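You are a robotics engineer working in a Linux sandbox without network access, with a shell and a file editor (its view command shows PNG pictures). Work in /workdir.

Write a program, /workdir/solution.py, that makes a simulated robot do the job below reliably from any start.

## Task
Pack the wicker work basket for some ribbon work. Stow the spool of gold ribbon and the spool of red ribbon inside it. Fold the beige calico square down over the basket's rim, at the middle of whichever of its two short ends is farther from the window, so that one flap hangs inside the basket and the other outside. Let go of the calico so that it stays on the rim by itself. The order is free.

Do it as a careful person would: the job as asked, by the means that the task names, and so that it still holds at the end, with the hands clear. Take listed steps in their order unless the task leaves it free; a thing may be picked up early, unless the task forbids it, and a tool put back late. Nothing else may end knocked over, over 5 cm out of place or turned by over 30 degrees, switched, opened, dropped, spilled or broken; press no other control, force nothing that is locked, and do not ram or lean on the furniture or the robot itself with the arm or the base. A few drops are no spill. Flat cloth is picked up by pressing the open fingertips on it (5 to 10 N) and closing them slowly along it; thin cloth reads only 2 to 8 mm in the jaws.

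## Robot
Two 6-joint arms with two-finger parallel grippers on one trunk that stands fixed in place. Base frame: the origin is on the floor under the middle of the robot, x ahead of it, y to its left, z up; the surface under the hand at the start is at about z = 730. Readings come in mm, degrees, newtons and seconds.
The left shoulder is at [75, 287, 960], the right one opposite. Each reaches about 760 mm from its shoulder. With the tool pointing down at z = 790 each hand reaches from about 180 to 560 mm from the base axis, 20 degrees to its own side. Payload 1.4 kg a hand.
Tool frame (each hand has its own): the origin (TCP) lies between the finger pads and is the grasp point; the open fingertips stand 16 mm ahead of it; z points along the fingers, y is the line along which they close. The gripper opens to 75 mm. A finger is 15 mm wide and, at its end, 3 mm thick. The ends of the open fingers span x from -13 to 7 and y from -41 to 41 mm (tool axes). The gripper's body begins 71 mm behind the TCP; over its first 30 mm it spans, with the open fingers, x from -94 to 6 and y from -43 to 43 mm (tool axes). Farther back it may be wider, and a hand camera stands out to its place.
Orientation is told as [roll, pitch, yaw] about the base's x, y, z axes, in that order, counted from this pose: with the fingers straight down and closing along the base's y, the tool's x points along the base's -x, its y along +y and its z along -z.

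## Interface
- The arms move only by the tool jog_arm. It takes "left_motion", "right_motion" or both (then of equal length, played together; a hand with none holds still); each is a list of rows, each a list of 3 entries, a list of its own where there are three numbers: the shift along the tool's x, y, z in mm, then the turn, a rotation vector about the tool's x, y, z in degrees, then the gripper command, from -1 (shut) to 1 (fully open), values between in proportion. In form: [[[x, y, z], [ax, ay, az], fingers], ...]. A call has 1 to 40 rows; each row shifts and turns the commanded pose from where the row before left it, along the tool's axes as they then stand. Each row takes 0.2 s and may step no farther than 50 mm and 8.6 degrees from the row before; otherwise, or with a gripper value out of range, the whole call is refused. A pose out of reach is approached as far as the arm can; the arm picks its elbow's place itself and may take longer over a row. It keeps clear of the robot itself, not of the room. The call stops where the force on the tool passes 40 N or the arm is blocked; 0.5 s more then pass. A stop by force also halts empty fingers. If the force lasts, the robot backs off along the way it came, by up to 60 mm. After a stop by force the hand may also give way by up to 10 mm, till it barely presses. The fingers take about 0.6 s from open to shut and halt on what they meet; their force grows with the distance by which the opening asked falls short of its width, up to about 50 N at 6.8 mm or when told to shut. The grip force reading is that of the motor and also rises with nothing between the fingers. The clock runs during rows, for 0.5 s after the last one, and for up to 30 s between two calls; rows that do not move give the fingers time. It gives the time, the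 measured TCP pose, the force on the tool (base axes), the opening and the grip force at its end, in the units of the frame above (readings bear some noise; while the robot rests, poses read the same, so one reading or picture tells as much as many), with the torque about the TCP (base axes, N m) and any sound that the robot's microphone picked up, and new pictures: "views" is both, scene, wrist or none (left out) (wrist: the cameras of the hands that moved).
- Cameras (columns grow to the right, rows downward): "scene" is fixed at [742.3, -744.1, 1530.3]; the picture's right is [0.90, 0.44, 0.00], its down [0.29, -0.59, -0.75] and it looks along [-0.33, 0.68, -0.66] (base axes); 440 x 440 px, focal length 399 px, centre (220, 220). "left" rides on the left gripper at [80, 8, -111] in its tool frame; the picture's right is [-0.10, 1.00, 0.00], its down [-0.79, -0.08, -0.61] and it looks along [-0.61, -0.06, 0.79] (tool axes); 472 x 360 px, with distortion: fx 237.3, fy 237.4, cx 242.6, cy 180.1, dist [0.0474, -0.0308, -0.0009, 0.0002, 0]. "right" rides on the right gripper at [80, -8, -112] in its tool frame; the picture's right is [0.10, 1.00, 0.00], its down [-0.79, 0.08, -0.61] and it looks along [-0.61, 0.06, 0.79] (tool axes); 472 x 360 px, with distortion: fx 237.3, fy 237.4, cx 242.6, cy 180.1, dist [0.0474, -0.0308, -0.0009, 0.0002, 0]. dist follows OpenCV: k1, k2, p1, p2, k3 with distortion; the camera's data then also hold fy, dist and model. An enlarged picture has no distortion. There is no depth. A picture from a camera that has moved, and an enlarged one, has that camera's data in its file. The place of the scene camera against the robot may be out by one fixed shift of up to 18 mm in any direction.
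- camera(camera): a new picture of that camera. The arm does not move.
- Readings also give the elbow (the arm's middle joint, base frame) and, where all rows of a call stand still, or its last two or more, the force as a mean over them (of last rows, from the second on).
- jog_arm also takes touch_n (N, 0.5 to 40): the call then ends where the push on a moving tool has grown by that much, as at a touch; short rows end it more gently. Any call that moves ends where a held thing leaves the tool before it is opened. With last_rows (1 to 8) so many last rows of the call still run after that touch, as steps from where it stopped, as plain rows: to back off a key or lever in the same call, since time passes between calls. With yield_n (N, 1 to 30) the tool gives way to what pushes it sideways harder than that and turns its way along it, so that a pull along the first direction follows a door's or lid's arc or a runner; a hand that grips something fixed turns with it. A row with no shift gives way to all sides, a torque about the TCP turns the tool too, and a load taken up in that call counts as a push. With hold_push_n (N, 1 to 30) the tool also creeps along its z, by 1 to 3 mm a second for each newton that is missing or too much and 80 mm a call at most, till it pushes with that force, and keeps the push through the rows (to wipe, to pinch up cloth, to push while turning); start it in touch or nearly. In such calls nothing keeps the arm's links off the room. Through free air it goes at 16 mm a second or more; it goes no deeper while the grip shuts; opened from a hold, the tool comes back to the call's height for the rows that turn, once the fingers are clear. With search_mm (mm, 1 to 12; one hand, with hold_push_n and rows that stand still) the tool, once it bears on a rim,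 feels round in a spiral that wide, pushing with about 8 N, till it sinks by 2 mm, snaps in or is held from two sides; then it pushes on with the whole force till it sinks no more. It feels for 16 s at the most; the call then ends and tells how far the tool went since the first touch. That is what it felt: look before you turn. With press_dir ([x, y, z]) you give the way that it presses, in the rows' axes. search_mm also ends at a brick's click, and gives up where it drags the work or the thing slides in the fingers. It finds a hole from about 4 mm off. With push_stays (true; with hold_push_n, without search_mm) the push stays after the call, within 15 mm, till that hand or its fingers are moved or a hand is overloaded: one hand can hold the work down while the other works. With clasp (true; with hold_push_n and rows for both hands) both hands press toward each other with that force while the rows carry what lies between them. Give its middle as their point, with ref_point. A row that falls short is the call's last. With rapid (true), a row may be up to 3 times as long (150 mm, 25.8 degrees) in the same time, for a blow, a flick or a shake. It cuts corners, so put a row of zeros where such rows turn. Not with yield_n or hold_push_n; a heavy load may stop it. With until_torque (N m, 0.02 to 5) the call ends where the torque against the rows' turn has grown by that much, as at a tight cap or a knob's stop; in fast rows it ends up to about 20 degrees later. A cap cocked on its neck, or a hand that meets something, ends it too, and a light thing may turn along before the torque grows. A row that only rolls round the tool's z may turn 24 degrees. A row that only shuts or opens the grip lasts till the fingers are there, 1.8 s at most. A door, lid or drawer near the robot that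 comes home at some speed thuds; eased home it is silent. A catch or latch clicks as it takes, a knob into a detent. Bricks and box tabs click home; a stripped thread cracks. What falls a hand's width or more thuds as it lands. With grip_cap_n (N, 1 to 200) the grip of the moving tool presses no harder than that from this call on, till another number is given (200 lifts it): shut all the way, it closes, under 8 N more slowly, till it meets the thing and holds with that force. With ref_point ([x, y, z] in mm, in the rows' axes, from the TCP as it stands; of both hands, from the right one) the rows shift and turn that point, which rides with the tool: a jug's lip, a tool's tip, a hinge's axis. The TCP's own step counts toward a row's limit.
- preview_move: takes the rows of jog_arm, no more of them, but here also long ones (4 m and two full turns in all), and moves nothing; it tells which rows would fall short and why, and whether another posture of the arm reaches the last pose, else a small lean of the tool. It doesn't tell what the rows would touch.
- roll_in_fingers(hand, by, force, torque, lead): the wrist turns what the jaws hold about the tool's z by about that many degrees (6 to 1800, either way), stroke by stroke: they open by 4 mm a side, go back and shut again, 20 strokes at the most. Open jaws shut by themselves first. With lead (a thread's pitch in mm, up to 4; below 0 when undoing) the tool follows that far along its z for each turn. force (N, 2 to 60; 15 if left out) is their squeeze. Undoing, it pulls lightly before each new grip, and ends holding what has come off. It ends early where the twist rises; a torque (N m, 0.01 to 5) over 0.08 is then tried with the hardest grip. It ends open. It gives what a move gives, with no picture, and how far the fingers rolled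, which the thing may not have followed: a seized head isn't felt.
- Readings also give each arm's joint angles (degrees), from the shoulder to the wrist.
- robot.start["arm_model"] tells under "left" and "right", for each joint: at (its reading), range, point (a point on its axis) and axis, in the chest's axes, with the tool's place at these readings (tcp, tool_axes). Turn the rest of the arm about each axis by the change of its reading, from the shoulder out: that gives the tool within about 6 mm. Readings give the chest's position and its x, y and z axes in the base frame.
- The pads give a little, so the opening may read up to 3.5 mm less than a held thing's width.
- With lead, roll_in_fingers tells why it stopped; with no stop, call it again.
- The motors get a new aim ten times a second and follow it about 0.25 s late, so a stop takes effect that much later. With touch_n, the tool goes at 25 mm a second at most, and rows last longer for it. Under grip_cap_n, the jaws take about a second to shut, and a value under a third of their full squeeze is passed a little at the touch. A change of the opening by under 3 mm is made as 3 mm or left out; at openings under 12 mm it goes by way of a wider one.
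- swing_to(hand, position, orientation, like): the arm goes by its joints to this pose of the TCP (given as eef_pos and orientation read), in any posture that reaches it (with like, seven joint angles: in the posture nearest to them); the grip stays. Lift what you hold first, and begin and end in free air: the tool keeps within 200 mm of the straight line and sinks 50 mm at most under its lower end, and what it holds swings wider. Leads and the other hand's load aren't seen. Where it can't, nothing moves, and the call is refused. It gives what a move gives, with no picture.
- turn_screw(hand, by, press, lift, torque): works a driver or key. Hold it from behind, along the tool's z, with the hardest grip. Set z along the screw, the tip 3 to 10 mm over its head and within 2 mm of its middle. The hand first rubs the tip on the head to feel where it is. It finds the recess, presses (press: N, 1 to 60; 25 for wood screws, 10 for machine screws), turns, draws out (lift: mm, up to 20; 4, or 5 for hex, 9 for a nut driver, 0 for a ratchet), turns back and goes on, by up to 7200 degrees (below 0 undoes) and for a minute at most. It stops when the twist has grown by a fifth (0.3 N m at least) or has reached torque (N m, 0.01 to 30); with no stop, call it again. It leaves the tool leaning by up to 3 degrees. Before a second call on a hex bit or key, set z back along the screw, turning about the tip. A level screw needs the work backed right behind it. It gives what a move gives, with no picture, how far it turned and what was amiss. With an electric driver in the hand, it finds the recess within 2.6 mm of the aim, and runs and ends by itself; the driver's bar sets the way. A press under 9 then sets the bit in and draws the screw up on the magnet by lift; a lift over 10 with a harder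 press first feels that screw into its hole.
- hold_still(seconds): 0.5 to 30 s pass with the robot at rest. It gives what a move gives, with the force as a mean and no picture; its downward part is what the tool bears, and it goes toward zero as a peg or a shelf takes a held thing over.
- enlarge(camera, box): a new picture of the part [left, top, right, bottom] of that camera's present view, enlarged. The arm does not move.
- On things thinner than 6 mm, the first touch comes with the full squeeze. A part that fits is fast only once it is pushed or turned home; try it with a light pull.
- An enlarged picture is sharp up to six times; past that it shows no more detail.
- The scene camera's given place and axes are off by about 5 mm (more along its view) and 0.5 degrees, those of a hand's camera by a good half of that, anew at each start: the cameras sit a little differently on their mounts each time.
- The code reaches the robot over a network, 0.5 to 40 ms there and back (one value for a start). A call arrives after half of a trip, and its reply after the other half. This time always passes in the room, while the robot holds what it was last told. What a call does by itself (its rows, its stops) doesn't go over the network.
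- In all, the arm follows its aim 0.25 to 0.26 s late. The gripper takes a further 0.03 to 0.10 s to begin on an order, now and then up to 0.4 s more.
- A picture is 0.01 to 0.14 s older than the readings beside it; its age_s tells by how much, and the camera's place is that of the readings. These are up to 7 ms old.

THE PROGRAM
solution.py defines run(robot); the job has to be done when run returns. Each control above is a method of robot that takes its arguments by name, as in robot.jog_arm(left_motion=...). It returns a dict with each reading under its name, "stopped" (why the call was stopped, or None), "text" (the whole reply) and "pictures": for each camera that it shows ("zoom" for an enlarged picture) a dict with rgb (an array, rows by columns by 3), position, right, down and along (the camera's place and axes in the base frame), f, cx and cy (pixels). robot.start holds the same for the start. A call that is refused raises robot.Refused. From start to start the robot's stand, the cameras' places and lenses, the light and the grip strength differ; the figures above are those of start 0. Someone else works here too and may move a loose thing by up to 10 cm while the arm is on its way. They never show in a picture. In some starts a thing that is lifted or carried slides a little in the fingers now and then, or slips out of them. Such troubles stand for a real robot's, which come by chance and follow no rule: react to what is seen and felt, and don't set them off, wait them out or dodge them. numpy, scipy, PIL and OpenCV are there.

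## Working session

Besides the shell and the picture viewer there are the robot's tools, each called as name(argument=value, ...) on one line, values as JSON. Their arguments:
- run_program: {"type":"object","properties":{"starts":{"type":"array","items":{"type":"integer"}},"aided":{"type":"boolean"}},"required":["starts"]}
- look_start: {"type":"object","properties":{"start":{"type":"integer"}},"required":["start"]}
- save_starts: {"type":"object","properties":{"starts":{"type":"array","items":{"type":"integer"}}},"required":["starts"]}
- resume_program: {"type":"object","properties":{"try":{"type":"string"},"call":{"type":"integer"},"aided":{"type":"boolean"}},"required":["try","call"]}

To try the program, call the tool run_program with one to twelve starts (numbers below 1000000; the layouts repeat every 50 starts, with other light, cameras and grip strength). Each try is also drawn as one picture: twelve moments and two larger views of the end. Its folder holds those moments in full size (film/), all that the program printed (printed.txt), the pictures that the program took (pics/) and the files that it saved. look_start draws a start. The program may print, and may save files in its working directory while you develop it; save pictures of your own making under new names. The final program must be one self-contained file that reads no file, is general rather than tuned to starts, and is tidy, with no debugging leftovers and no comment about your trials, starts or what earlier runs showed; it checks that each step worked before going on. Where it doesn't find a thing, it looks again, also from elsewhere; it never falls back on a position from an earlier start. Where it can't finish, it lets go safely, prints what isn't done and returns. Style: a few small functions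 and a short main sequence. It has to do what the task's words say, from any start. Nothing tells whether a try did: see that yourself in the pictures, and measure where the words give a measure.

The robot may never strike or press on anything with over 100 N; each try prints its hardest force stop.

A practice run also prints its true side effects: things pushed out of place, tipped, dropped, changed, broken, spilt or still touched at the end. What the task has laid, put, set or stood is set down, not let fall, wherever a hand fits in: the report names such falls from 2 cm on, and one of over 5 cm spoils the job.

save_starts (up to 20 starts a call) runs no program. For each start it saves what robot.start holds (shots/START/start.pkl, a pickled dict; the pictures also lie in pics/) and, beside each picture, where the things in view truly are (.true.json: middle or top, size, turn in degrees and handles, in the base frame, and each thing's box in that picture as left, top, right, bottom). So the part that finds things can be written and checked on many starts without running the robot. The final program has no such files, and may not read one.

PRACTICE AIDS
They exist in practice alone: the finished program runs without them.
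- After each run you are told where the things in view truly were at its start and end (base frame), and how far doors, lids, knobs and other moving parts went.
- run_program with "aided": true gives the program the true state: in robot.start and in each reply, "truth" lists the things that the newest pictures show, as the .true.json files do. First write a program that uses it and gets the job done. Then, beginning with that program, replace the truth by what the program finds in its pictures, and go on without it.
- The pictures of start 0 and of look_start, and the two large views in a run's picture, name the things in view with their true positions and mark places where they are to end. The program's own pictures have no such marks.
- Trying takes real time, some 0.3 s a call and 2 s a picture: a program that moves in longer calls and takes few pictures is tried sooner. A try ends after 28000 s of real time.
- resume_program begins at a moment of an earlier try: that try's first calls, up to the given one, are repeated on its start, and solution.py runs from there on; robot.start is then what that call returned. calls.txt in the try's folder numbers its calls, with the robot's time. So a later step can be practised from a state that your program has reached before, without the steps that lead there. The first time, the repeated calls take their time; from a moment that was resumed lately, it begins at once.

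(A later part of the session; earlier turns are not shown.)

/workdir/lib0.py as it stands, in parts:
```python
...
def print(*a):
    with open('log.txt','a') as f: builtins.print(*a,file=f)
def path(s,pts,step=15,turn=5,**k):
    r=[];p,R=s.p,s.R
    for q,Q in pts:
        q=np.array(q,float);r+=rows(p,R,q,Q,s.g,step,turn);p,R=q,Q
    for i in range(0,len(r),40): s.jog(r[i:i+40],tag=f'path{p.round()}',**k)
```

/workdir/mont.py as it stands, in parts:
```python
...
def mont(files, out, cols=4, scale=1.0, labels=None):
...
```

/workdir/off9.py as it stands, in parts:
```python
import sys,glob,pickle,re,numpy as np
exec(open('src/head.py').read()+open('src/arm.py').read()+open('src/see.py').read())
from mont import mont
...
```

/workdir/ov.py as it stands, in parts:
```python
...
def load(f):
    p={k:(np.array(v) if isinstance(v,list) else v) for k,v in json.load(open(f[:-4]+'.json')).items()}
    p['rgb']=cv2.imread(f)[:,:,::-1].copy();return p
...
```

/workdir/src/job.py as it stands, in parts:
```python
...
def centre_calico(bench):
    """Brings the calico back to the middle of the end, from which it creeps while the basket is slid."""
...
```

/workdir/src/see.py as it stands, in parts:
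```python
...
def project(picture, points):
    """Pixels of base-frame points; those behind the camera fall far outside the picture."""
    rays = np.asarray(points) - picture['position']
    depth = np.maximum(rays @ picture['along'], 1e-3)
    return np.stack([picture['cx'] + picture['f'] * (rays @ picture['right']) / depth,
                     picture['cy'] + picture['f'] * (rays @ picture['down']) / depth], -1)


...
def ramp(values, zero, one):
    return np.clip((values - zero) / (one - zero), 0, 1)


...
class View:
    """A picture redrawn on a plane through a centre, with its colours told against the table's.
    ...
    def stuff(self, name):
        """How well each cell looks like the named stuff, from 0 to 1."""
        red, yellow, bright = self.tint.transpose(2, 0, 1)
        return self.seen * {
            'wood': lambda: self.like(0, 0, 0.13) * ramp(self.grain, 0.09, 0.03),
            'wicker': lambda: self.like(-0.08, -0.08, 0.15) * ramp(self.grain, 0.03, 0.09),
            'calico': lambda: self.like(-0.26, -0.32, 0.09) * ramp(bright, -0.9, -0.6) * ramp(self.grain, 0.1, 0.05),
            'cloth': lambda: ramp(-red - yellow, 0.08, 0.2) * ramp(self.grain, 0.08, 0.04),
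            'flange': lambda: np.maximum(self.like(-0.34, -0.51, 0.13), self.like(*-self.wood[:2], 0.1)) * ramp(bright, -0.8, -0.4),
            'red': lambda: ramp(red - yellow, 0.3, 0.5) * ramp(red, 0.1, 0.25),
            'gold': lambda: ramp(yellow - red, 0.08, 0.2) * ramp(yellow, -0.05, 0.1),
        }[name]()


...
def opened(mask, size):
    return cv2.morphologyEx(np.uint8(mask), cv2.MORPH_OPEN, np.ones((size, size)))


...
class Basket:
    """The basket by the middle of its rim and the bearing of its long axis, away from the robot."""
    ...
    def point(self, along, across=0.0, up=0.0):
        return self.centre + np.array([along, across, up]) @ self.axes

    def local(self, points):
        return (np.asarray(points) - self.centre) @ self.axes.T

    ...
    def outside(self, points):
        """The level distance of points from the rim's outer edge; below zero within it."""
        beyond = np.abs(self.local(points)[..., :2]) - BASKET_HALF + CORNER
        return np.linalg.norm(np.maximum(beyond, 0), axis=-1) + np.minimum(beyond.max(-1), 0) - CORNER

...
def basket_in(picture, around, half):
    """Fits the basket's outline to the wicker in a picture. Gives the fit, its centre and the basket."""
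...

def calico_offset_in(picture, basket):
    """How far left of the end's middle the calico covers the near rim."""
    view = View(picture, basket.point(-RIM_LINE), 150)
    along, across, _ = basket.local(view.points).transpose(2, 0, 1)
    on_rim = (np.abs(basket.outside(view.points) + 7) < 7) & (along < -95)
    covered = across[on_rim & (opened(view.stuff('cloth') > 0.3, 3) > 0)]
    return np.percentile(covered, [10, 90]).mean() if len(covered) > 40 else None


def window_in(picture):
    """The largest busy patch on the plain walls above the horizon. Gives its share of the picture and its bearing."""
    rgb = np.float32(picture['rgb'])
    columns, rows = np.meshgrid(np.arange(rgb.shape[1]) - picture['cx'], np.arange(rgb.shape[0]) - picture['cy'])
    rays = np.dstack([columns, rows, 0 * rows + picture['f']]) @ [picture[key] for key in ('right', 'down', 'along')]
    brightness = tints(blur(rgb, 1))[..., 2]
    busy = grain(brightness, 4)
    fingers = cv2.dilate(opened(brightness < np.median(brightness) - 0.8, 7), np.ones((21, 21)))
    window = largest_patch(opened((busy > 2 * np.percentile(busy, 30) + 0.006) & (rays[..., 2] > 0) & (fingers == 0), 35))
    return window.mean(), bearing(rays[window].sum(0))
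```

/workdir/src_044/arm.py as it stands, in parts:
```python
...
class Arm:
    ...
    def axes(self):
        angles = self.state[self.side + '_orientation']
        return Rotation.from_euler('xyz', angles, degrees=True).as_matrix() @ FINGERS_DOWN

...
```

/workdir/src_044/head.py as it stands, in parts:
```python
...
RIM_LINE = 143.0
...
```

View /workdir/view/a.png

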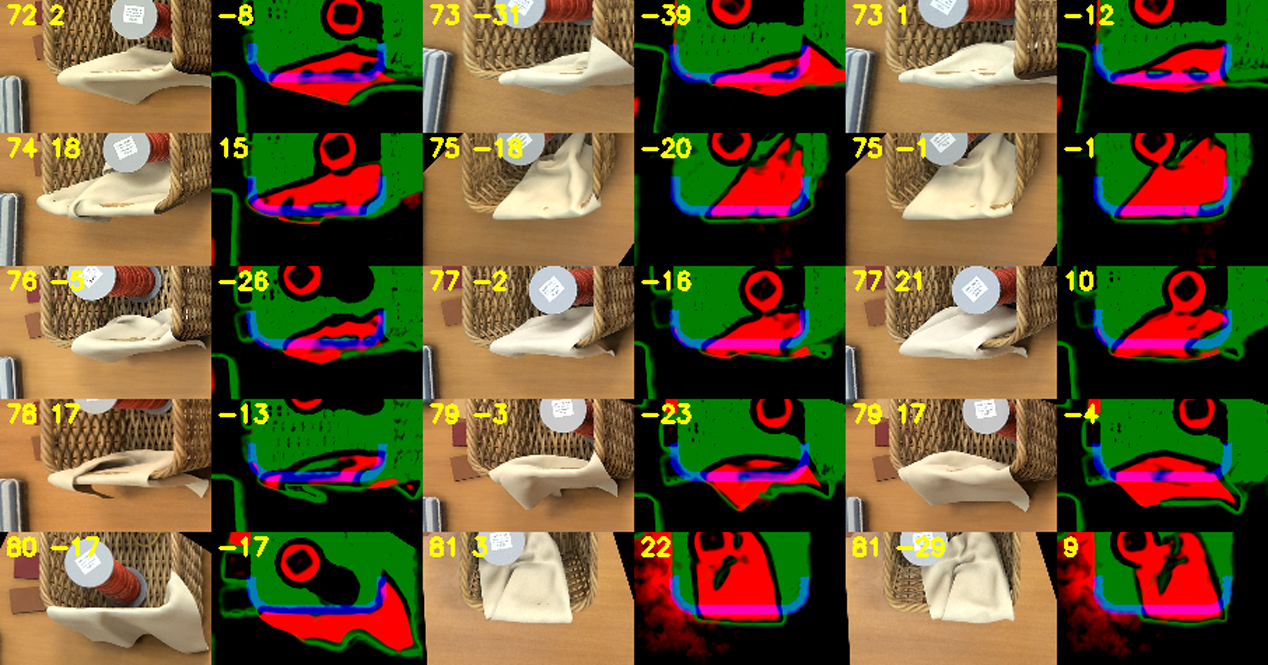

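```bash
cd /workdir && python3 - <<'E'
s=open('src/see.py').read()
s=s.replace('''    covered = across[on_rim & (opened(view.stuff('cloth') > 0.3, 3) > 0)]
''','''    _, patches = cv2.connectedComponents(opened(view.stuff('cloth') > 0.3, 3))
    calico = np.isin(patches, patches[on_rim & (np.abs(across) < 65)]) & (patches > 0)  # not the glare on the table
    covered = across[on_rim & calico]
''')
open('src/see.py','w').write(s)
E
python3 off9.py 'runs/048_*' ; python3 - <<'E'
import sys;sys.argv=['x']
from off import *
import re
R=np.array([(calico_offset_in(pic,Basket(c,yaw)) or np.nan,side) for f,pic,c,yaw,side,b in D if c[0]>560],float)
ok=~np.isnan(R[:,0]);print((~ok).sum());R=R[ok];e=R[:,0]-R[:,1];print(e.mean(),e.std(),np.percentile(e,[0,5,95,100]),np.polyfit(R[:,1],R[:,0],1))
for d in sorted(glob.glob('runs/048_*')):
    log=open(d+'/log.txt').read()
    for m in re.finditer(r'pic (\d+) scene scene<centre_calico.*\n.*= calico_offset_in \[\] (\S+)',log):
        k=int(m[1]);p=pickle.load(open(f'{d}/p{k:03d}.pkl','rb'));s=pickle.load(open(f'{d}/p{k-1:03d}.pkl','rb'))
        t={o['name']:o for o in p['truth']};tb=t['work basket'];c=np.array(t['calico square']['centre'])-tb['centre'];y=np.radians(tb['yaw']);side=-c[0]*np.sin(y)+c[1]*np.cos(y)
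        print(d[-2:],round(side),round(calico_offset_in(p['pic'],basket_in(s['pic'],tb['centre'],260)[2])),end=' | ')
E
echo; awk '/^10[0-9] /,/^110 /' runs/048_start81/log.txt | cut -c1-190 | head -24;  awk '/^119 /,/^128 /' runs/048_start73/log.txt | cut -c1-190; cat > tr.py <<'E'
import sys,glob,pickle,numpy as np
last={}
for f in sorted(glob.glob(sys.argv[1]+'/p*.pkl')):
    d=pickle.load(open(f,'rb'));s=[]
    for o in d.get('truth') or []:
        if o['name'] in('ribbon spool','work basket'): s.append((o['name'][:1],*np.int32(o['centre']).tolist()))
    if len(s)==3 and (not last or max(np.abs(np.array(a[1:])-b[1:]).max() for a,b in zip(sorted(s),last))>4): print(f[-7:-4],d['tag'][:50],s);last=sorted(s)
E
python3 tr.py runs/048_start81; python3 tr.py runs/048_start73
```

```text
0
-0.4111131104689906 12.07709740974684 [-32.0253677  -22.48771911  15.60722149  26.93555377] [ 1.06115578 -0.77013077]
72 2 -8 | 73 -31 -39 | 73 1 -12 | 74 18 15 | 75 -18 -20 | 75 -1 -1 | 76 -5 -26 | 77 -2 -16 | 77 21 10 | 78 17 -13 | 79 -3 -23 | 79 17 -4 | 80 -17 -17 | 81 3 1 | 81 -29 9 | 
100    pic 41 scene scene<search<find_basket<stow_spool<attempt
      = basket_in [] [0.604, [454.8, 96.2, 820.0], (454, 96, 'yaw', 0.2)]
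      = place_for_packing ['red'] (454, 96, 'yaw', 0.2)
101 move<travel<sight_spool<pick_spool r t 155.3 n 15 [518.3, -111.2, 911.5] [0.1, -31.7, 22.6] F [3.2, 0.1, 1.6] w 75.1 0.0 q [22, 31, 0, 82, 34, 89, 0]  
102 move<sight_spool<pick_spool<g r t 156.7 n 4 [548.0, -99.7, 862.2] [0.2, -31.5, 22.2] F [-7.0, -2.6, 0.7] w 75.1 0.0 q [22, 41, 0, 77, 29, 89, 0]  
103    pic 42 right picture<sight_spool<pick_spool<g<stow_spool
      = spool_in ['red'] [0.851, [590.0, -84.0, 765.0], [0.0, 0.0, 1.0]]
      = flange_in [] [0.827, [588.3, -83.9, 800.4]]
104 move<sight_spool<pick_spool<g r t 157.6 n 1 [553.3, -98.5, 865.1] [-0.1, -32.4, 22.3] F [-6.4, -1.6, 0.3] w 75.1 0.0 q [22, 42, 0, 76, 29, 90, 0]  
105    pic 43 right picture<sight_spool<pick_spool<g<stow_spool
      = spool_in ['red'] [0.839, [588.3, -83.9, 765.0], [0.0, 0.0, 1.0]]
      = flange_in [] [0.833, [588.0, -84.1, 800.5]]
106 move<arrive<pick_spool<g r t 160.2 n 9 [562.8, -94.6, 815.7] [0.0, -36.4, 22.2] F [-7.8, -3.1, 5.3] w 75.1 0.0 q [22, 45, 0, 84, 14, 89, 0]  
107 move<arrive<pick_spool<g r t 161.5 n 4 [562.1, -93.9, 814.1] [0.5, -36.4, 21.8] F [-3.1, -2.3, 9.9] w 74.7 0.0 q [22, 45, 0, 84, 13, 89, 0]  
TROUBLE the hand has met something
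108 move<park<withdraw<attempt r t 163.3 n 6 [544.4, -101.9, 868.6] [0.3, -26.6, 21.8] F [5.2, 2.9, -1.3] w 75.1 0.0 q [22, 44, 0, 68, 39, 89, 0]  
109 move<travel<park<withdraw r t 167.0 n 16 [192.8, -544.7, 1001.6] [0.8, -1.6, -20.0] F [-1.5, 2.8, -2.6] w 75.1 0.0 q [-57, 8, 0, 90, 80, 88, -37]  
110    pic 44 scene scene<search<find_spool<stow_spool<attempt
119 move<arrive<pick_spool<g l t 167.9 n 10 [558.2, 23.6, 789.7] [-0.1, -36.9, -7.7] F [0.7, 0.3, 2.5] w 75.0 0.1 q [31, 55, 0, 72, 18, 104, 19]  
120 move<arrive<pick_spool<g l t 168.8 n 2 [550.5, 27.5, 780.0] [0.3, -35.7, -7.7] F [2.9, -0.8, 1.1] w 75.0 0.1 q [31, 55, 0, 74, 17, 104, 19]  
121 move<arrive<pick_spool<g l t 169.6 n 1 [550.3, 27.1, 780.2] [0.3, -35.8, -7.7] F [1.5, 0.4, -1.1] w 75.0 0.0 q [31, 55, 0, 74, 17, 104, 19]  
122 move<arrive<pick_spool<g l t 170.3 n 1 [549.1, 25.6, 780.2] [0.4, -35.6, -7.7] F [-0.8, 1.5, -1.2] w 75.0 0.2 q [32, 55, 0, 74, 17, 104, 20]  
123    pic 50 left picture<pick_spool<g<stow_spool<attempt
      = ribbon_in ['red'] [0.998, 8.0]
124 move<arrive<pick_spool<g l t 172.1 n 6 [590.1, 12.8, 797.7] [-0.7, -36.9, -7.3] F [-8.0, 4.2, 1.6] w 75.0 0.0 q [30, 63, 0, 54, 27, 103, 19]  
125 move<arrive<pick_spool<g l t 173.1 n 2 [593.5, 18.1, 786.2] [-0.1, -35.9, -7.5] F [-5.0, 2.2, 1.1] w 75.0 0.1 q [30, 65, 0, 52, 28, 102, 18]  
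126 fingers<pick_spool<g<stow_spool l t 179.0 n 5 [592.5, 19.7, 779.9] [0.1, -35.4, -8.0] F [-5.2, 2.6, -0.7] w 0.3 0.1 q [29, 65, 0, 52, 28, 102, 18]  
TROUBLE the jaws did not take the spool
127 fingers<withdraw<attempt l t 180.8 n 2 [592.2, 19.2, 780.0] [0.1, -35.4, -8.1] F [0.3, -0.6, 0.0] w 74.6 0.0 q [30, 65, 0, 52, 27, 102, 18]  
128 move<park<withdraw<attempt l t 182.9 n 8 [556.1, 40.8, 919.3] [0.5, -34.5, -8.4] F [0.4, 0.2, -2.6] w 74.6 0.0 q [29, 47, 0, 55, 45, 102, 18]  
001 scene<search<find_spool<align_scene_camera<survey [('r', 556, -193, 765), ('w', 655, 60, 775), ('r', 590, -85, 765)]
030 scene<search<find_basket<slide_basket<bring_basket [('r', 556, -193, 765), ('w', 459, 91, 775), ('r', 590, -85, 765)]
035 scene<bare_share<_bs2<check_basket<place_spool [('r', 537, -194, 870), ('w', 459, 91, 775), ('r', 590, -85, 765)]
036 scene<bare_share<_bs2<check_basket<place_spool [('r', 481, 76, 885), ('w', 459, 91, 775), ('r', 590, -85, 765)]
037 picture<place_spool<stow_spool<attempt [('r', 491, 76, 775), ('w', 459, 91, 775), ('r', 590, -85, 765)]
044 scene<search<find_spool<stow_spool<attempt [('r', 491, 76, 775), ('w', 459, 91, 775), ('r', 524, -53, 765)]
051 scene<bare_share<_bs2<check_basket<place_spool [('r', 491, 76, 775), ('w', 459, 91, 775), ('r', 507, -63, 869)]
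052 scene<bare_share<_bs2<check_basket<place_spool [('r', 491, 76, 775), ('w', 459, 91, 775), ('r', 405, 119, 889)]
053 picture<place_spool<stow_spool<attempt [('r', 491, 76, 775), ('w', 459, 91, 775), ('r', 405, 132, 773)]
057 scene<search<find_basket<slide_basket<return_baske [('r', 719, 41, 775), ('w', 646, 62, 775), ('r', 592, 102, 773)]
001 scene<search<find_spool<align_scene_camera<survey [('r', 556, -93, 765), ('w', 655, 160, 775), ('r', 590, 15, 765)]
031 scene<search<find_basket<slide_basket<bring_basket [('r', 556, -93, 765), ('w', 515, 210, 775), ('r', 590, 15, 765)]
036 scene<bare_share<_bs2<check_basket<place_spool [('r', 534, -72, 848), ('w', 515, 210, 775), ('r', 590, 15, 765)]
037 scene<bare_share<_bs2<check_basket<place_spool [('r', 547, 246, 890), ('w', 515, 210, 775), ('r', 590, 15, 765)]
038 scene<search<find_spool<stow_spool<attempt [('r', 560, 190, 773), ('w', 515, 210, 775), ('r', 590, 15, 765)]
050 picture<pick_spool<g<stow_spool<attempt [('r', 560, 190, 773), ('w', 515, 210, 775), ('r', 501, 47, 765)]
058 scene<bare_share<_bs2<check_basket<place_spool [('r', 560, 190, 773), ('w', 515, 210, 775), ('r', 484, 52, 869)]
059 scene<bare_share<_bs2<check_basket<place_spool [('r', 560, 190, 773), ('w', 515, 210, 775), ('r', 446, 238, 893)]
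060 picture<place_spool<stow_spool<attempt [('r', 560, 190, 773), ('w', 515, 210, 775), ('r', 449, 240, 774)]
064 scene<search<find_basket<slide_basket<return_baske [('r', 700, 143, 773), ('w', 650, 159, 775), ('r', 607, 186, 774)]
```

```bash
cd /workdir && cat > off10.py <<'E'
from off import *
import re,os
if not os.path.exists('/tmp/off2.pkl'):
    X=[(f,pic,Basket(c,yaw).centre,yaw,side) for f,pic,c,yaw,side,b in D if c[0]>560]
    for d in sorted(glob.glob('runs/048_*')):
        log=open(d+'/log.txt').read()
        for m in re.finditer(r'pic (\d+) scene scene<centre_calico',log):
            k=int(m[1]);p=pickle.load(open(f'{d}/p{k:03d}.pkl','rb'));s=pickle.load(open(f'{d}/p{k-1:03d}.pkl','rb'))
            t={o['name']:o for o in p['truth']};tb=t['work basket'];c=np.array(t['calico square']['centre'])-tb['centre'];y=np.radians(tb['yaw']);side=-c[0]*np.sin(y)+c[1]*np.cos(y)
            b=basket_in(s['pic'],tb['centre'],260)[2];X.append((d,p['pic'],b.centre,b.yaw,side))
    pickle.dump(X,open('/tmp/off2.pkl','wb'))
X=pickle.load(open('/tmp/off2.pkl','rb'))
def m2(pic,basket):
    view=View(pic,basket.point(-RIM_LINE),150)
    along,across,_=basket.local(view.points).transpose(2,0,1)
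    out={};cl=view.stuff('cloth');o=basket.outside(view.points)
    for th in(0.2,0.3,0.5):
      m=opened(cl>th,3);_,pa=cv2.connectedComponents(m)
      for seed in(None,-8,-12):
        c=m>0 if seed is None else np.isin(pa,pa[(o<seed)&(o>seed-12)&(along<-95)&(np.abs(across)<75)])&(pa>0)
        for hi,lo in((0,-14),(-3,-14),(-4,-18),(4,-14),(4,-20)):
            a=across[c&(o<hi)&(o>lo)&(along<-95)]
            for q in(5,10,20): out[th,seed,hi,lo,q]=np.percentile(a,[q,100-q]).mean() if len(a)>20 else np.nan
            out[th,seed,hi,lo,'m']=a.mean() if len(a)>20 else np.nan
    return out
R=[m2(pic,Basket(c,yaw)) for f,pic,c,yaw,side in X];S=np.array([d[4] for d in X])
res=[]
for k in R[0]:
    v=np.array([r[k] for r in R]);ok=~np.isnan(v);e=(v-S)[ok]
    res.append((np.corrcoef(v[ok],S[ok])[0,1].round(3),k,(~ok).sum(),e.mean().round(1),e.std().round(1),np.percentile(e,[0,5,95,100]).round(),np.polyfit(S[ok],v[ok],1).round(2),v[-2:].round()))
for r in sorted(res,key=lambda r:-r[0])[:16]: print(*r)
E
python3 off10.py
```

```text
0.812 (0.3, None, -3, -14, 10) 1 -2.3 12.0 [-36. -23.  14.  25.] [ 1.13 -3.01] [  7. -25.]
0.808 (0.2, None, 0, -14, 20) 0 0.0 11.3 [-27. -18.  17.  45.] [ 1.06 -0.27] [13. -7.]
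0.8 (0.3, -8, 4, -14, 10) 1 -0.0 12.2 [-29. -22.  18.  31.] [ 1.11 -0.56] [  1. -29.]
0.8 (0.5, None, 0, -14, 10) 0 -0.5 11.8 [-30. -21.  16.  40.] [ 1.08 -0.84] [15. -6.]
0.799 (0.5, None, -3, -14, 10) 1 -2.4 12.1 [-35. -22.  14.  40.] [ 1.1  -2.91] [  3. -27.]
0.798 (0.3, None, 0, -14, 20) 0 -0.2 11.7 [-27. -16.  16.  46.] [ 1.06 -0.54] [ 11. -17.]
0.797 (0.3, None, 0, -14, 10) 0 -0.5 12.1 [-32. -21.  17.  38.] [ 1.08 -0.92] [22.  9.]
0.796 (0.2, -8, 4, -14, 10) 1 -0.3 12.5 [-30. -24.  18.  30.] [ 1.12 -0.91] [  1. -29.]
0.795 (0.2, None, 4, -14, 10) 0 0.4 12.3 [-27. -21.  19.  43.] [ 1.1  -0.13] [28. 14.]
0.791 (0.2, None, -3, -14, 10) 0 -2.7 13.7 [-76. -24.  15.  25.] [ 1.18 -3.62] [  8. -22.]
0.791 (0.3, None, 4, -14, 10) 0 0.5 12.3 [-27. -21.  21.  43.] [1.08 0.12] [28. 14.]
0.79 (0.2, None, 0, -14, 10) 0 -0.1 12.4 [-32. -21.  17.  40.] [ 1.09 -0.53] [23. 11.]
0.79 (0.3, None, -4, -18, 5) 1 -6.1 12.7 [-39. -26.  11.  25.] [ 1.11 -6.65] [  4. -26.]
0.788 (0.3, None, -3, -14, 20) 1 -2.3 11.8 [-54. -19.  16.  37.] [ 1.04 -2.5 ] [  8. -25.]
0.787 (0.3, None, 4, -20, 20) 0 -3.1 11.9 [-29. -20.  15.  37.] [ 1.04 -3.33] [13. -3.]
0.785 (0.2, None, 0, -14, 'm') 0 -0.8 11.4 [-38. -19.  18.  35.] [ 0.99 -0.74] [16. -6.]
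```

```bash
cd /workdir && python3 - <<'E'
s=open('src/see.py').read()
a=s.index('def calico_offset_in');b=s.index('def window_in')
s=s[:a]+'''def calico_offset_in(picture, basket):
    """How far left of the end's middle the calico covers the near rim, if enough of it shows there."""
    view = View(picture, basket.point(-RIM_LINE), 150)
    along, across, _ = basket.local(view.points).transpose(2, 0, 1)
    on_rim = (np.abs(basket.outside(view.points) + 8.5) < 5.5) & (along < -95)
    covered = across[on_rim & (opened(view.stuff('cloth') > 0.3, 3) > 0)]
    return np.percentile(covered, [10, 90]).mean() if len(covered) > 40 else None


'''+s[b:]
open('src/see.py','w').write(s)
E
python3 - <<'E'
import sys,pickle,numpy as np
exec(open('src/head.py').read()+open('src/arm.py').read()+open('src/see.py').read())
from mont import mont
X=pickle.load(open('/tmp/off2.pkl','rb'));ims=[];L=[];N=[]
for f,pic,c,yaw,side in X:
    b=Basket(c,yaw);o=calico_offset_in(pic,b)
    view=View(pic,b.point(-RIM_LINE),150,axes=(-b.axes[1],-b.axes[0]))
    on=(np.abs(b.outside(view.points)+8.5)<5.5)&(b.local(view.points)[...,0]<-95)
    n=(on&(opened(view.stuff('cloth')>0.3,3)>0)).sum();N.append(n)
    if o is None or abs(o-side)>22 or n<90:
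        rgb=cv2.remap(pic['rgb'],np.float32(project(pic,view.points)),None,cv2.INTER_LINEAR)[:,:,::-1]
        ims+=[np.uint8(255*np.clip(rgb/np.percentile(rgb,99),0,1))[20:115],np.uint8(255*np.dstack([on*.7,view.stuff('wicker')*.5,view.stuff('cloth')]))[20:115]]
        L+=[f[5:16]+f' {side:.0f}',f'{o if o is None else round(o)} n{n}']
print(np.percentile(N,[0,2,5,25,50,100]))
mont(ims[:48],'view/a.png',6,1.4,L)
E
```

```text
[ 25.   114.56 142.4  215.   264.   459.  ]
```

View /workdir/view/a.png

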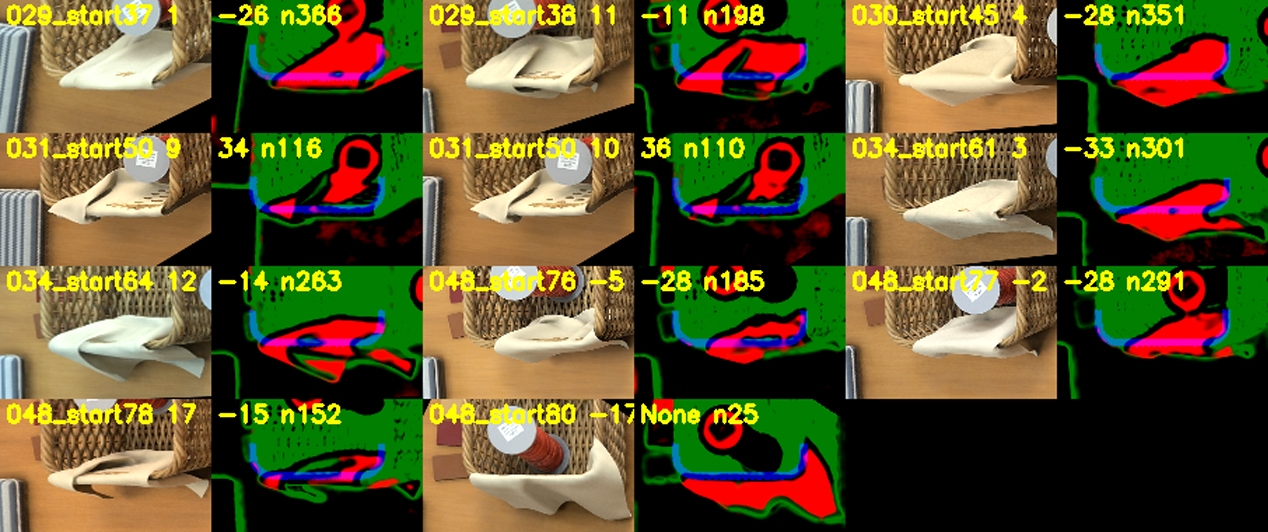

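```bash
cd /workdir && cat > off11.py <<'E'
from off import *
X=pickle.load(open('/tmp/off2.pkl','rb'))
def m2(pic,basket):
    view=View(pic,basket.point(-RIM_LINE),150)
    along,across,_=basket.local(view.points).transpose(2,0,1)
    out={};o=basket.outside(view.points)
    pale=-view.tint[...,0]-view.tint[...,1]
    for nm,m in [(f'p{t}',pale>t) for t in(.25,.32,.4)]+[(f'pc{t}',(pale>t)|(view.stuff('cloth')>.3)) for t in(.3,.4)]+[('nw',view.stuff('wicker')+view.stuff('wood')<.5)]:
      for op in(3,5):
       c=opened(m,op)>0
       for lim in(-95,-110,-120):
        for hi,lo in((0,-14),(-3,-14),(-2,-10)):
            a=across[c&(o<hi)&(o>lo)&(along<lim)]
            for q in(5,10,20): out[nm,op,lim,hi,lo,q]=np.percentile(a,[q,100-q]).mean() if len(a)>30 else np.nan
            out[nm,op,lim,hi,lo,'m']=a.mean() if len(a)>30 else np.nan
    return out
R=[m2(pic,Basket(c,yaw)) for f,pic,c,yaw,side in X];S=np.array([d[4] for d in X])
res=[]
for k in R[0]:
    v=np.array([r[k] for r in R]);ok=~np.isnan(v);e=(v-S)[ok]
    res.append((np.corrcoef(v[ok],S[ok])[0,1].round(3),k,(~ok).sum(),e.mean().round(1),e.std().round(1),np.percentile(e,[0,5,95,100]).round(),np.polyfit(S[ok],v[ok],1).round(2),v[-3:].round()))
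for r in sorted(res,key=lambda r:-r[0])[:16]: print(*r)
E
python3 off11.py
```

```text
0.886 ('nw', 3, -120, 0, -14, 10) 0 -3.1 8.2 [-23. -16.  11.  12.] [ 1.07 -3.49] [-11.   1. -30.]
0.885 ('p0.32', 3, -120, 0, -14, 10) 0 -4.3 8.1 [-24. -16.   9.  12.] [ 1.05 -4.51] [-10.   1. -30.]
0.885 ('p0.32', 3, -120, 0, -14, 'm') 0 -4.2 7.9 [-22. -17.   9.  12.] [ 1.03 -4.39] [-11.   1. -30.]
0.885 ('p0.32', 5, -120, 0, -14, 10) 0 -4.1 8.2 [-23. -17.   9.  12.] [ 1.06 -4.38] [-10.   1. -30.]
0.885 ('p0.32', 5, -120, 0, -14, 'm') 0 -4.0 8.1 [-23. -17.   9.  12.] [ 1.05 -4.25] [-11.   1. -30.]
0.885 ('p0.4', 3, -120, 0, -14, 10) 0 -3.3 8.2 [-23. -16.  11.  12.] [ 1.07 -3.64] [-11.   2. -30.]
0.885 ('p0.4', 3, -120, 0, -14, 'm') 0 -3.3 7.9 [-23. -16.  10.  12.] [ 1.03 -3.43] [-11.   2. -30.]
0.885 ('pc0.3', 3, -120, -2, -10, 20) 0 -2.9 8.5 [-23. -16.  12.  15.] [ 1.09 -3.32] [-10.   9. -26.]
0.885 ('pc0.4', 3, -120, -2, -10, 20) 0 -1.6 8.4 [-23. -14.  11.  15.] [ 1.08 -2.04] [ -9.   8. -25.]
0.885 ('nw', 3, -120, 0, -14, 'm') 0 -3.1 7.8 [-23. -16.   9.  12.] [ 1.02 -3.24] [-11.   2. -30.]
0.885 ('nw', 3, -120, -2, -10, 10) 0 -2.3 8.6 [-23. -17.  11.  17.] [ 1.1  -2.85] [-10.   1. -29.]
0.884 ('p0.32', 3, -120, 0, -14, 20) 0 -3.9 8.2 [-23. -17.  10.  12.] [ 1.06 -4.15] [-10.   2. -30.]
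0.884 ('p0.32', 3, -120, -2, -10, 20) 0 -3.2 8.8 [-23. -17.  12.  15.] [ 1.11 -3.72] [-10.   2. -30.]
0.884 ('p0.32', 5, -120, 0, -14, 20) 0 -3.7 8.3 [-23. -17.  10.  12.] [ 1.07 -4.05] [-10.   2. -30.]
0.884 ('p0.4', 3, -120, -2, -10, 10) 0 -2.5 8.7 [-23. -17.  12.  18.] [ 1.1  -2.97] [-10.   1. -30.]
0.884 ('p0.4', 3, -120, -2, -10, 'm') 0 -2.6 8.3 [-22. -16.  11.  15.] [ 1.07 -2.92] [ -9.   1. -29.]
```

```bash
cd /workdir && python3 - <<'E'
s=open('src/see.py').read()
a=s.index('def calico_offset_in');b=s.index('def window_in')
s=s[:a]+'''def calico_offset_in(picture, basket):
    """How far left of the end's middle the calico covers the near rim, if enough of it shows there."""
    view = View(picture, basket.point(-RIM_LINE), 150)
    along, across, _ = basket.local(view.points).transpose(2, 0, 1)
    on_rim = (np.abs(basket.outside(view.points) + 7) < 7) & (along < -120)
    covered = across[on_rim & opened(view.stuff('pale') > 0.5, 3).astype(bool)]
    return covered.mean() if len(covered) > 30 else None


'''+s[b:]
s=s.replace("""            'cloth': lambda""","""            'pale': lambda: ramp(-red - yellow, 0.35, 0.45),
            'cloth': lambda""")
open('src/see.py','w').write(s)
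E
python3 - <<'E'
import sys,pickle,numpy as np
exec(open('src/head.py').read()+open('src/arm.py').read()+open('src/see.py').read())
X=pickle.load(open('/tmp/off2.pkl','rb'))
e=np.array([calico_offset_in(pic,Basket(c,yaw))-side for f,pic,c,yaw,side in X]);print(e.mean(),e.std(),e.min(),e.max())
E
awk 'length>120' src/*.py | wc -l; for f in head arm see job; do awk -v f=$f 'length>120{print f":"NR": "length}' src/$f.py; done | tr '\n' ' '; wc -l src/head.py src/arm.py src/see.py src/job.py; python3 -m pyflakes --version 2>&1 | head -1
```

```text
-3.2949860877943205 7.894026671210443 -22.88885771170146 12.241596615399619
69
see:69: 122 see:85: 132 see:100: 121 see:211: 125 see:231: 123 see:255: 124 see:284: 122 job:24: 129 job:183: 121 job:337: 128 job:341: 137 job:409: 121 job:422: 136 job:438: 133 job:439: 125 job:441: 127 job:516: 131    52 src/head.py
  142 src/arm.py
  286 src/see.py
  580 src/job.py
 1060 total
python3.13: No module named pyflakes
```

```bash
cd /workdir && cat bal2.py; python3 bal2.py 'runs/034_*' 2>&1 | tail -12;  python3 bal2.py 'runs/044_*' 2>&1 | tail -12; python3 bal2.py 'runs/048_*' | tail -12
```

```text
import sys,glob,pickle,re,numpy as np,ast
rows=[]
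for d in sorted(sum([glob.glob(a) for a in sys.argv[1:]],[])):
    L=open(d+'/log.txt').read()
    fl=float(re.findall(r'= flap_in \[\] ([\d.]+)',L)[0]); tail=int(re.findall(r'= pinch_calico \[\] (\d+)',L)[0])
    k=int(re.search(r'pic (\d+) left picture<calico_hangs',L)[1])
    cal=bas=None
    for n in (k,k-1,k-2,k-3):
        t=pickle.load(open(f'{d}/p{n:03d}.pkl','rb')).get('truth') or []
        for o in t:
            if o['name']=='calico square' and cal is None: cal=o
            if o['name']=='work basket' and bas is None: bas=o
    b=np.array(bas['centre']);m=np.array(cal['centre'])
    P=[]
    for l in L[:L.index('calico_hangs')].split('\n'):
        q=re.search(r'fold_over_rim.* l t \S+ n (\d+) (\[.*?\]) (\[.*?\])',l)
        if q and 'move<' in l and int(q[1])>3:
            p=np.array(ast.literal_eval(q[2]));t=np.radians(ast.literal_eval(q[3])[0])
            P.append((round(p[0]+16*np.sin(t)-b[0]+143),round(p[2]-16*np.cos(t)-820),round(np.degrees(t))))
    r=np.clip(tail-88,42,70)
    print(d[5:],int(b[0]),int(b[1]),'tail',tail,'r',r,'f',int(fl),'bal',int(m[0]-b[0]+143),'side',int(m[1]-b[1]),P[1:-1],'left',tail-int(np.hypot(*P[1][:2])))
034_start58 655 60 tail 164 r 70 f 92 bal 11 side 4 [(-5, 83, 15), (47, 62, 23), (58, -43, 19)] left 81
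034_start59 605 160 tail 160 r 70 f 94 bal 12 side 7 [(2, 92, -3), (51, 48, 9), (64, -42, 10)] left 68
034_start60 705 110 tail 133 r 45 f 126 bal -5 side 17 [(-4, 61, 17), (31, 40, 23), (44, -14, 22)] left 72
034_start61 655 160 tail 157 r 69 f 128 bal 1 side 3 [(-10, 90, 4), (39, 56, 11), (53, -46, 10)] left 67
034_start62 700 57 tail 170 r 70 f 88 bal 12 side 4 [(10, 102, 31), (57, 57, 37), (80, -26, 37)] left 68
034_start63 655 110 tail 178 r 70 f 140 bal -3 side 5 [(-15, 84, 8), (34, 65, 16), (46, -41, 12)] left 93
034_start64 655 60 tail 155 r 67 f 124 bal 1 side 12 [(-8, 79, 14), (41, 55, 21), (52, -34, 18)] left 76
034_start65 605 160 tail 160 r 70 f 120 bal 14 side -16 [(-4, 93, -3), (50, 46, 10), (62, -31, 11)] left 67
034_start66 705 110 tail 171 r 70 f 144 bal 3 side 1 [(-6, 89, 20), (44, 57, 27), (60, -35, 25)] left 82
034_start67 655 160 tail 173 r 70 f 114 bal 11 side -9 [(0, 84, 6), (52, 68, 16), (59, -46, 11)] left 89
044_start60 705 110 tail 123 r 42 f 102 bal -2 side 19 [(-15, 58, 13), (33, 45, 23), (43, -13, 22)] left 64
044_start63 655 110 tail 172 r 70 f 104 bal 0 side 4 [(-17, 84, 6), (35, 64, 16), (48, -39, 13)] left 87
044_start65 605 160 tail 160 r 70 f 92 bal 12 side -4 [(-4, 93, -4), (46, 45, 9), (62, -29, 11)] left 67
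044_start67 655 160 tail 178 r 70 f 142 bal 5 side -8 [(-1, 86, 5), (51, 63, 15), (62, -39, 12)] left 92
044_start68 704 59 tail 162 r 70 f 76 bal 5 side 7 [(-11, 97, 24), (42, 50, 32), (59, -27, 33)] left 65
044_start69 655 110 tail 169 r 70 f 132 bal 5 side 9 [(-5, 81, 7), (50, 62, 18), (59, -41, 14)] left 88
044_start70 655 60 tail 169 r 70 f 76 bal 14 side 3 [(-1, 86, 15), (52, 56, 24), (64, -41, 22)] left 83
044_start71 605 160 tail 165 r 70 f 122 bal 5 side 11 [(-3, 97, -4), (50, 46, 9), (66, -31, 11)] left 68
048_start72 702 109 tail 164 r 70 f 102 bal 7 side 4 [(-3, 104, 20), (46, 56, 26), (63, -33, 26)] left 60
048_start73 655 160 tail 156 r 68 f 102 bal 11 side -12 [(-3, 85, 4), (42, 58, 12), (54, -36, 10)] left 71
048_start74 705 60 tail 158 r 70 f 54 bal 20 side 0 [(4, 103, 28), (53, 53, 35), (70, -33, 35)] left 55
048_start75 655 110 tail 146 r 58 f 146 bal 14 side -3 [(-6, 73, 5), (37, 55, 13), (45, -35, 10)] left 73
048_start76 655 60 tail 154 r 66 f 100 bal 8 side 0 [(-4, 80, 13), (43, 58, 23), (55, -35, 20)] left 74Traceback (most recent call last):
  File "/workdir/bal2.py", line 21, in <module>
    print(d[5:],int(b[0]),int(b[1]),'tail',tail,'r',r,'f',int(fl),'bal',int(m[0]-b[0]+143),'side',int(m[1]-b[1]),P[1:-1],'left',tail-int(np.hypot(*P[1][:2])))
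                                                                                                                                                   ~^^^
IndexError: list index out of range
```

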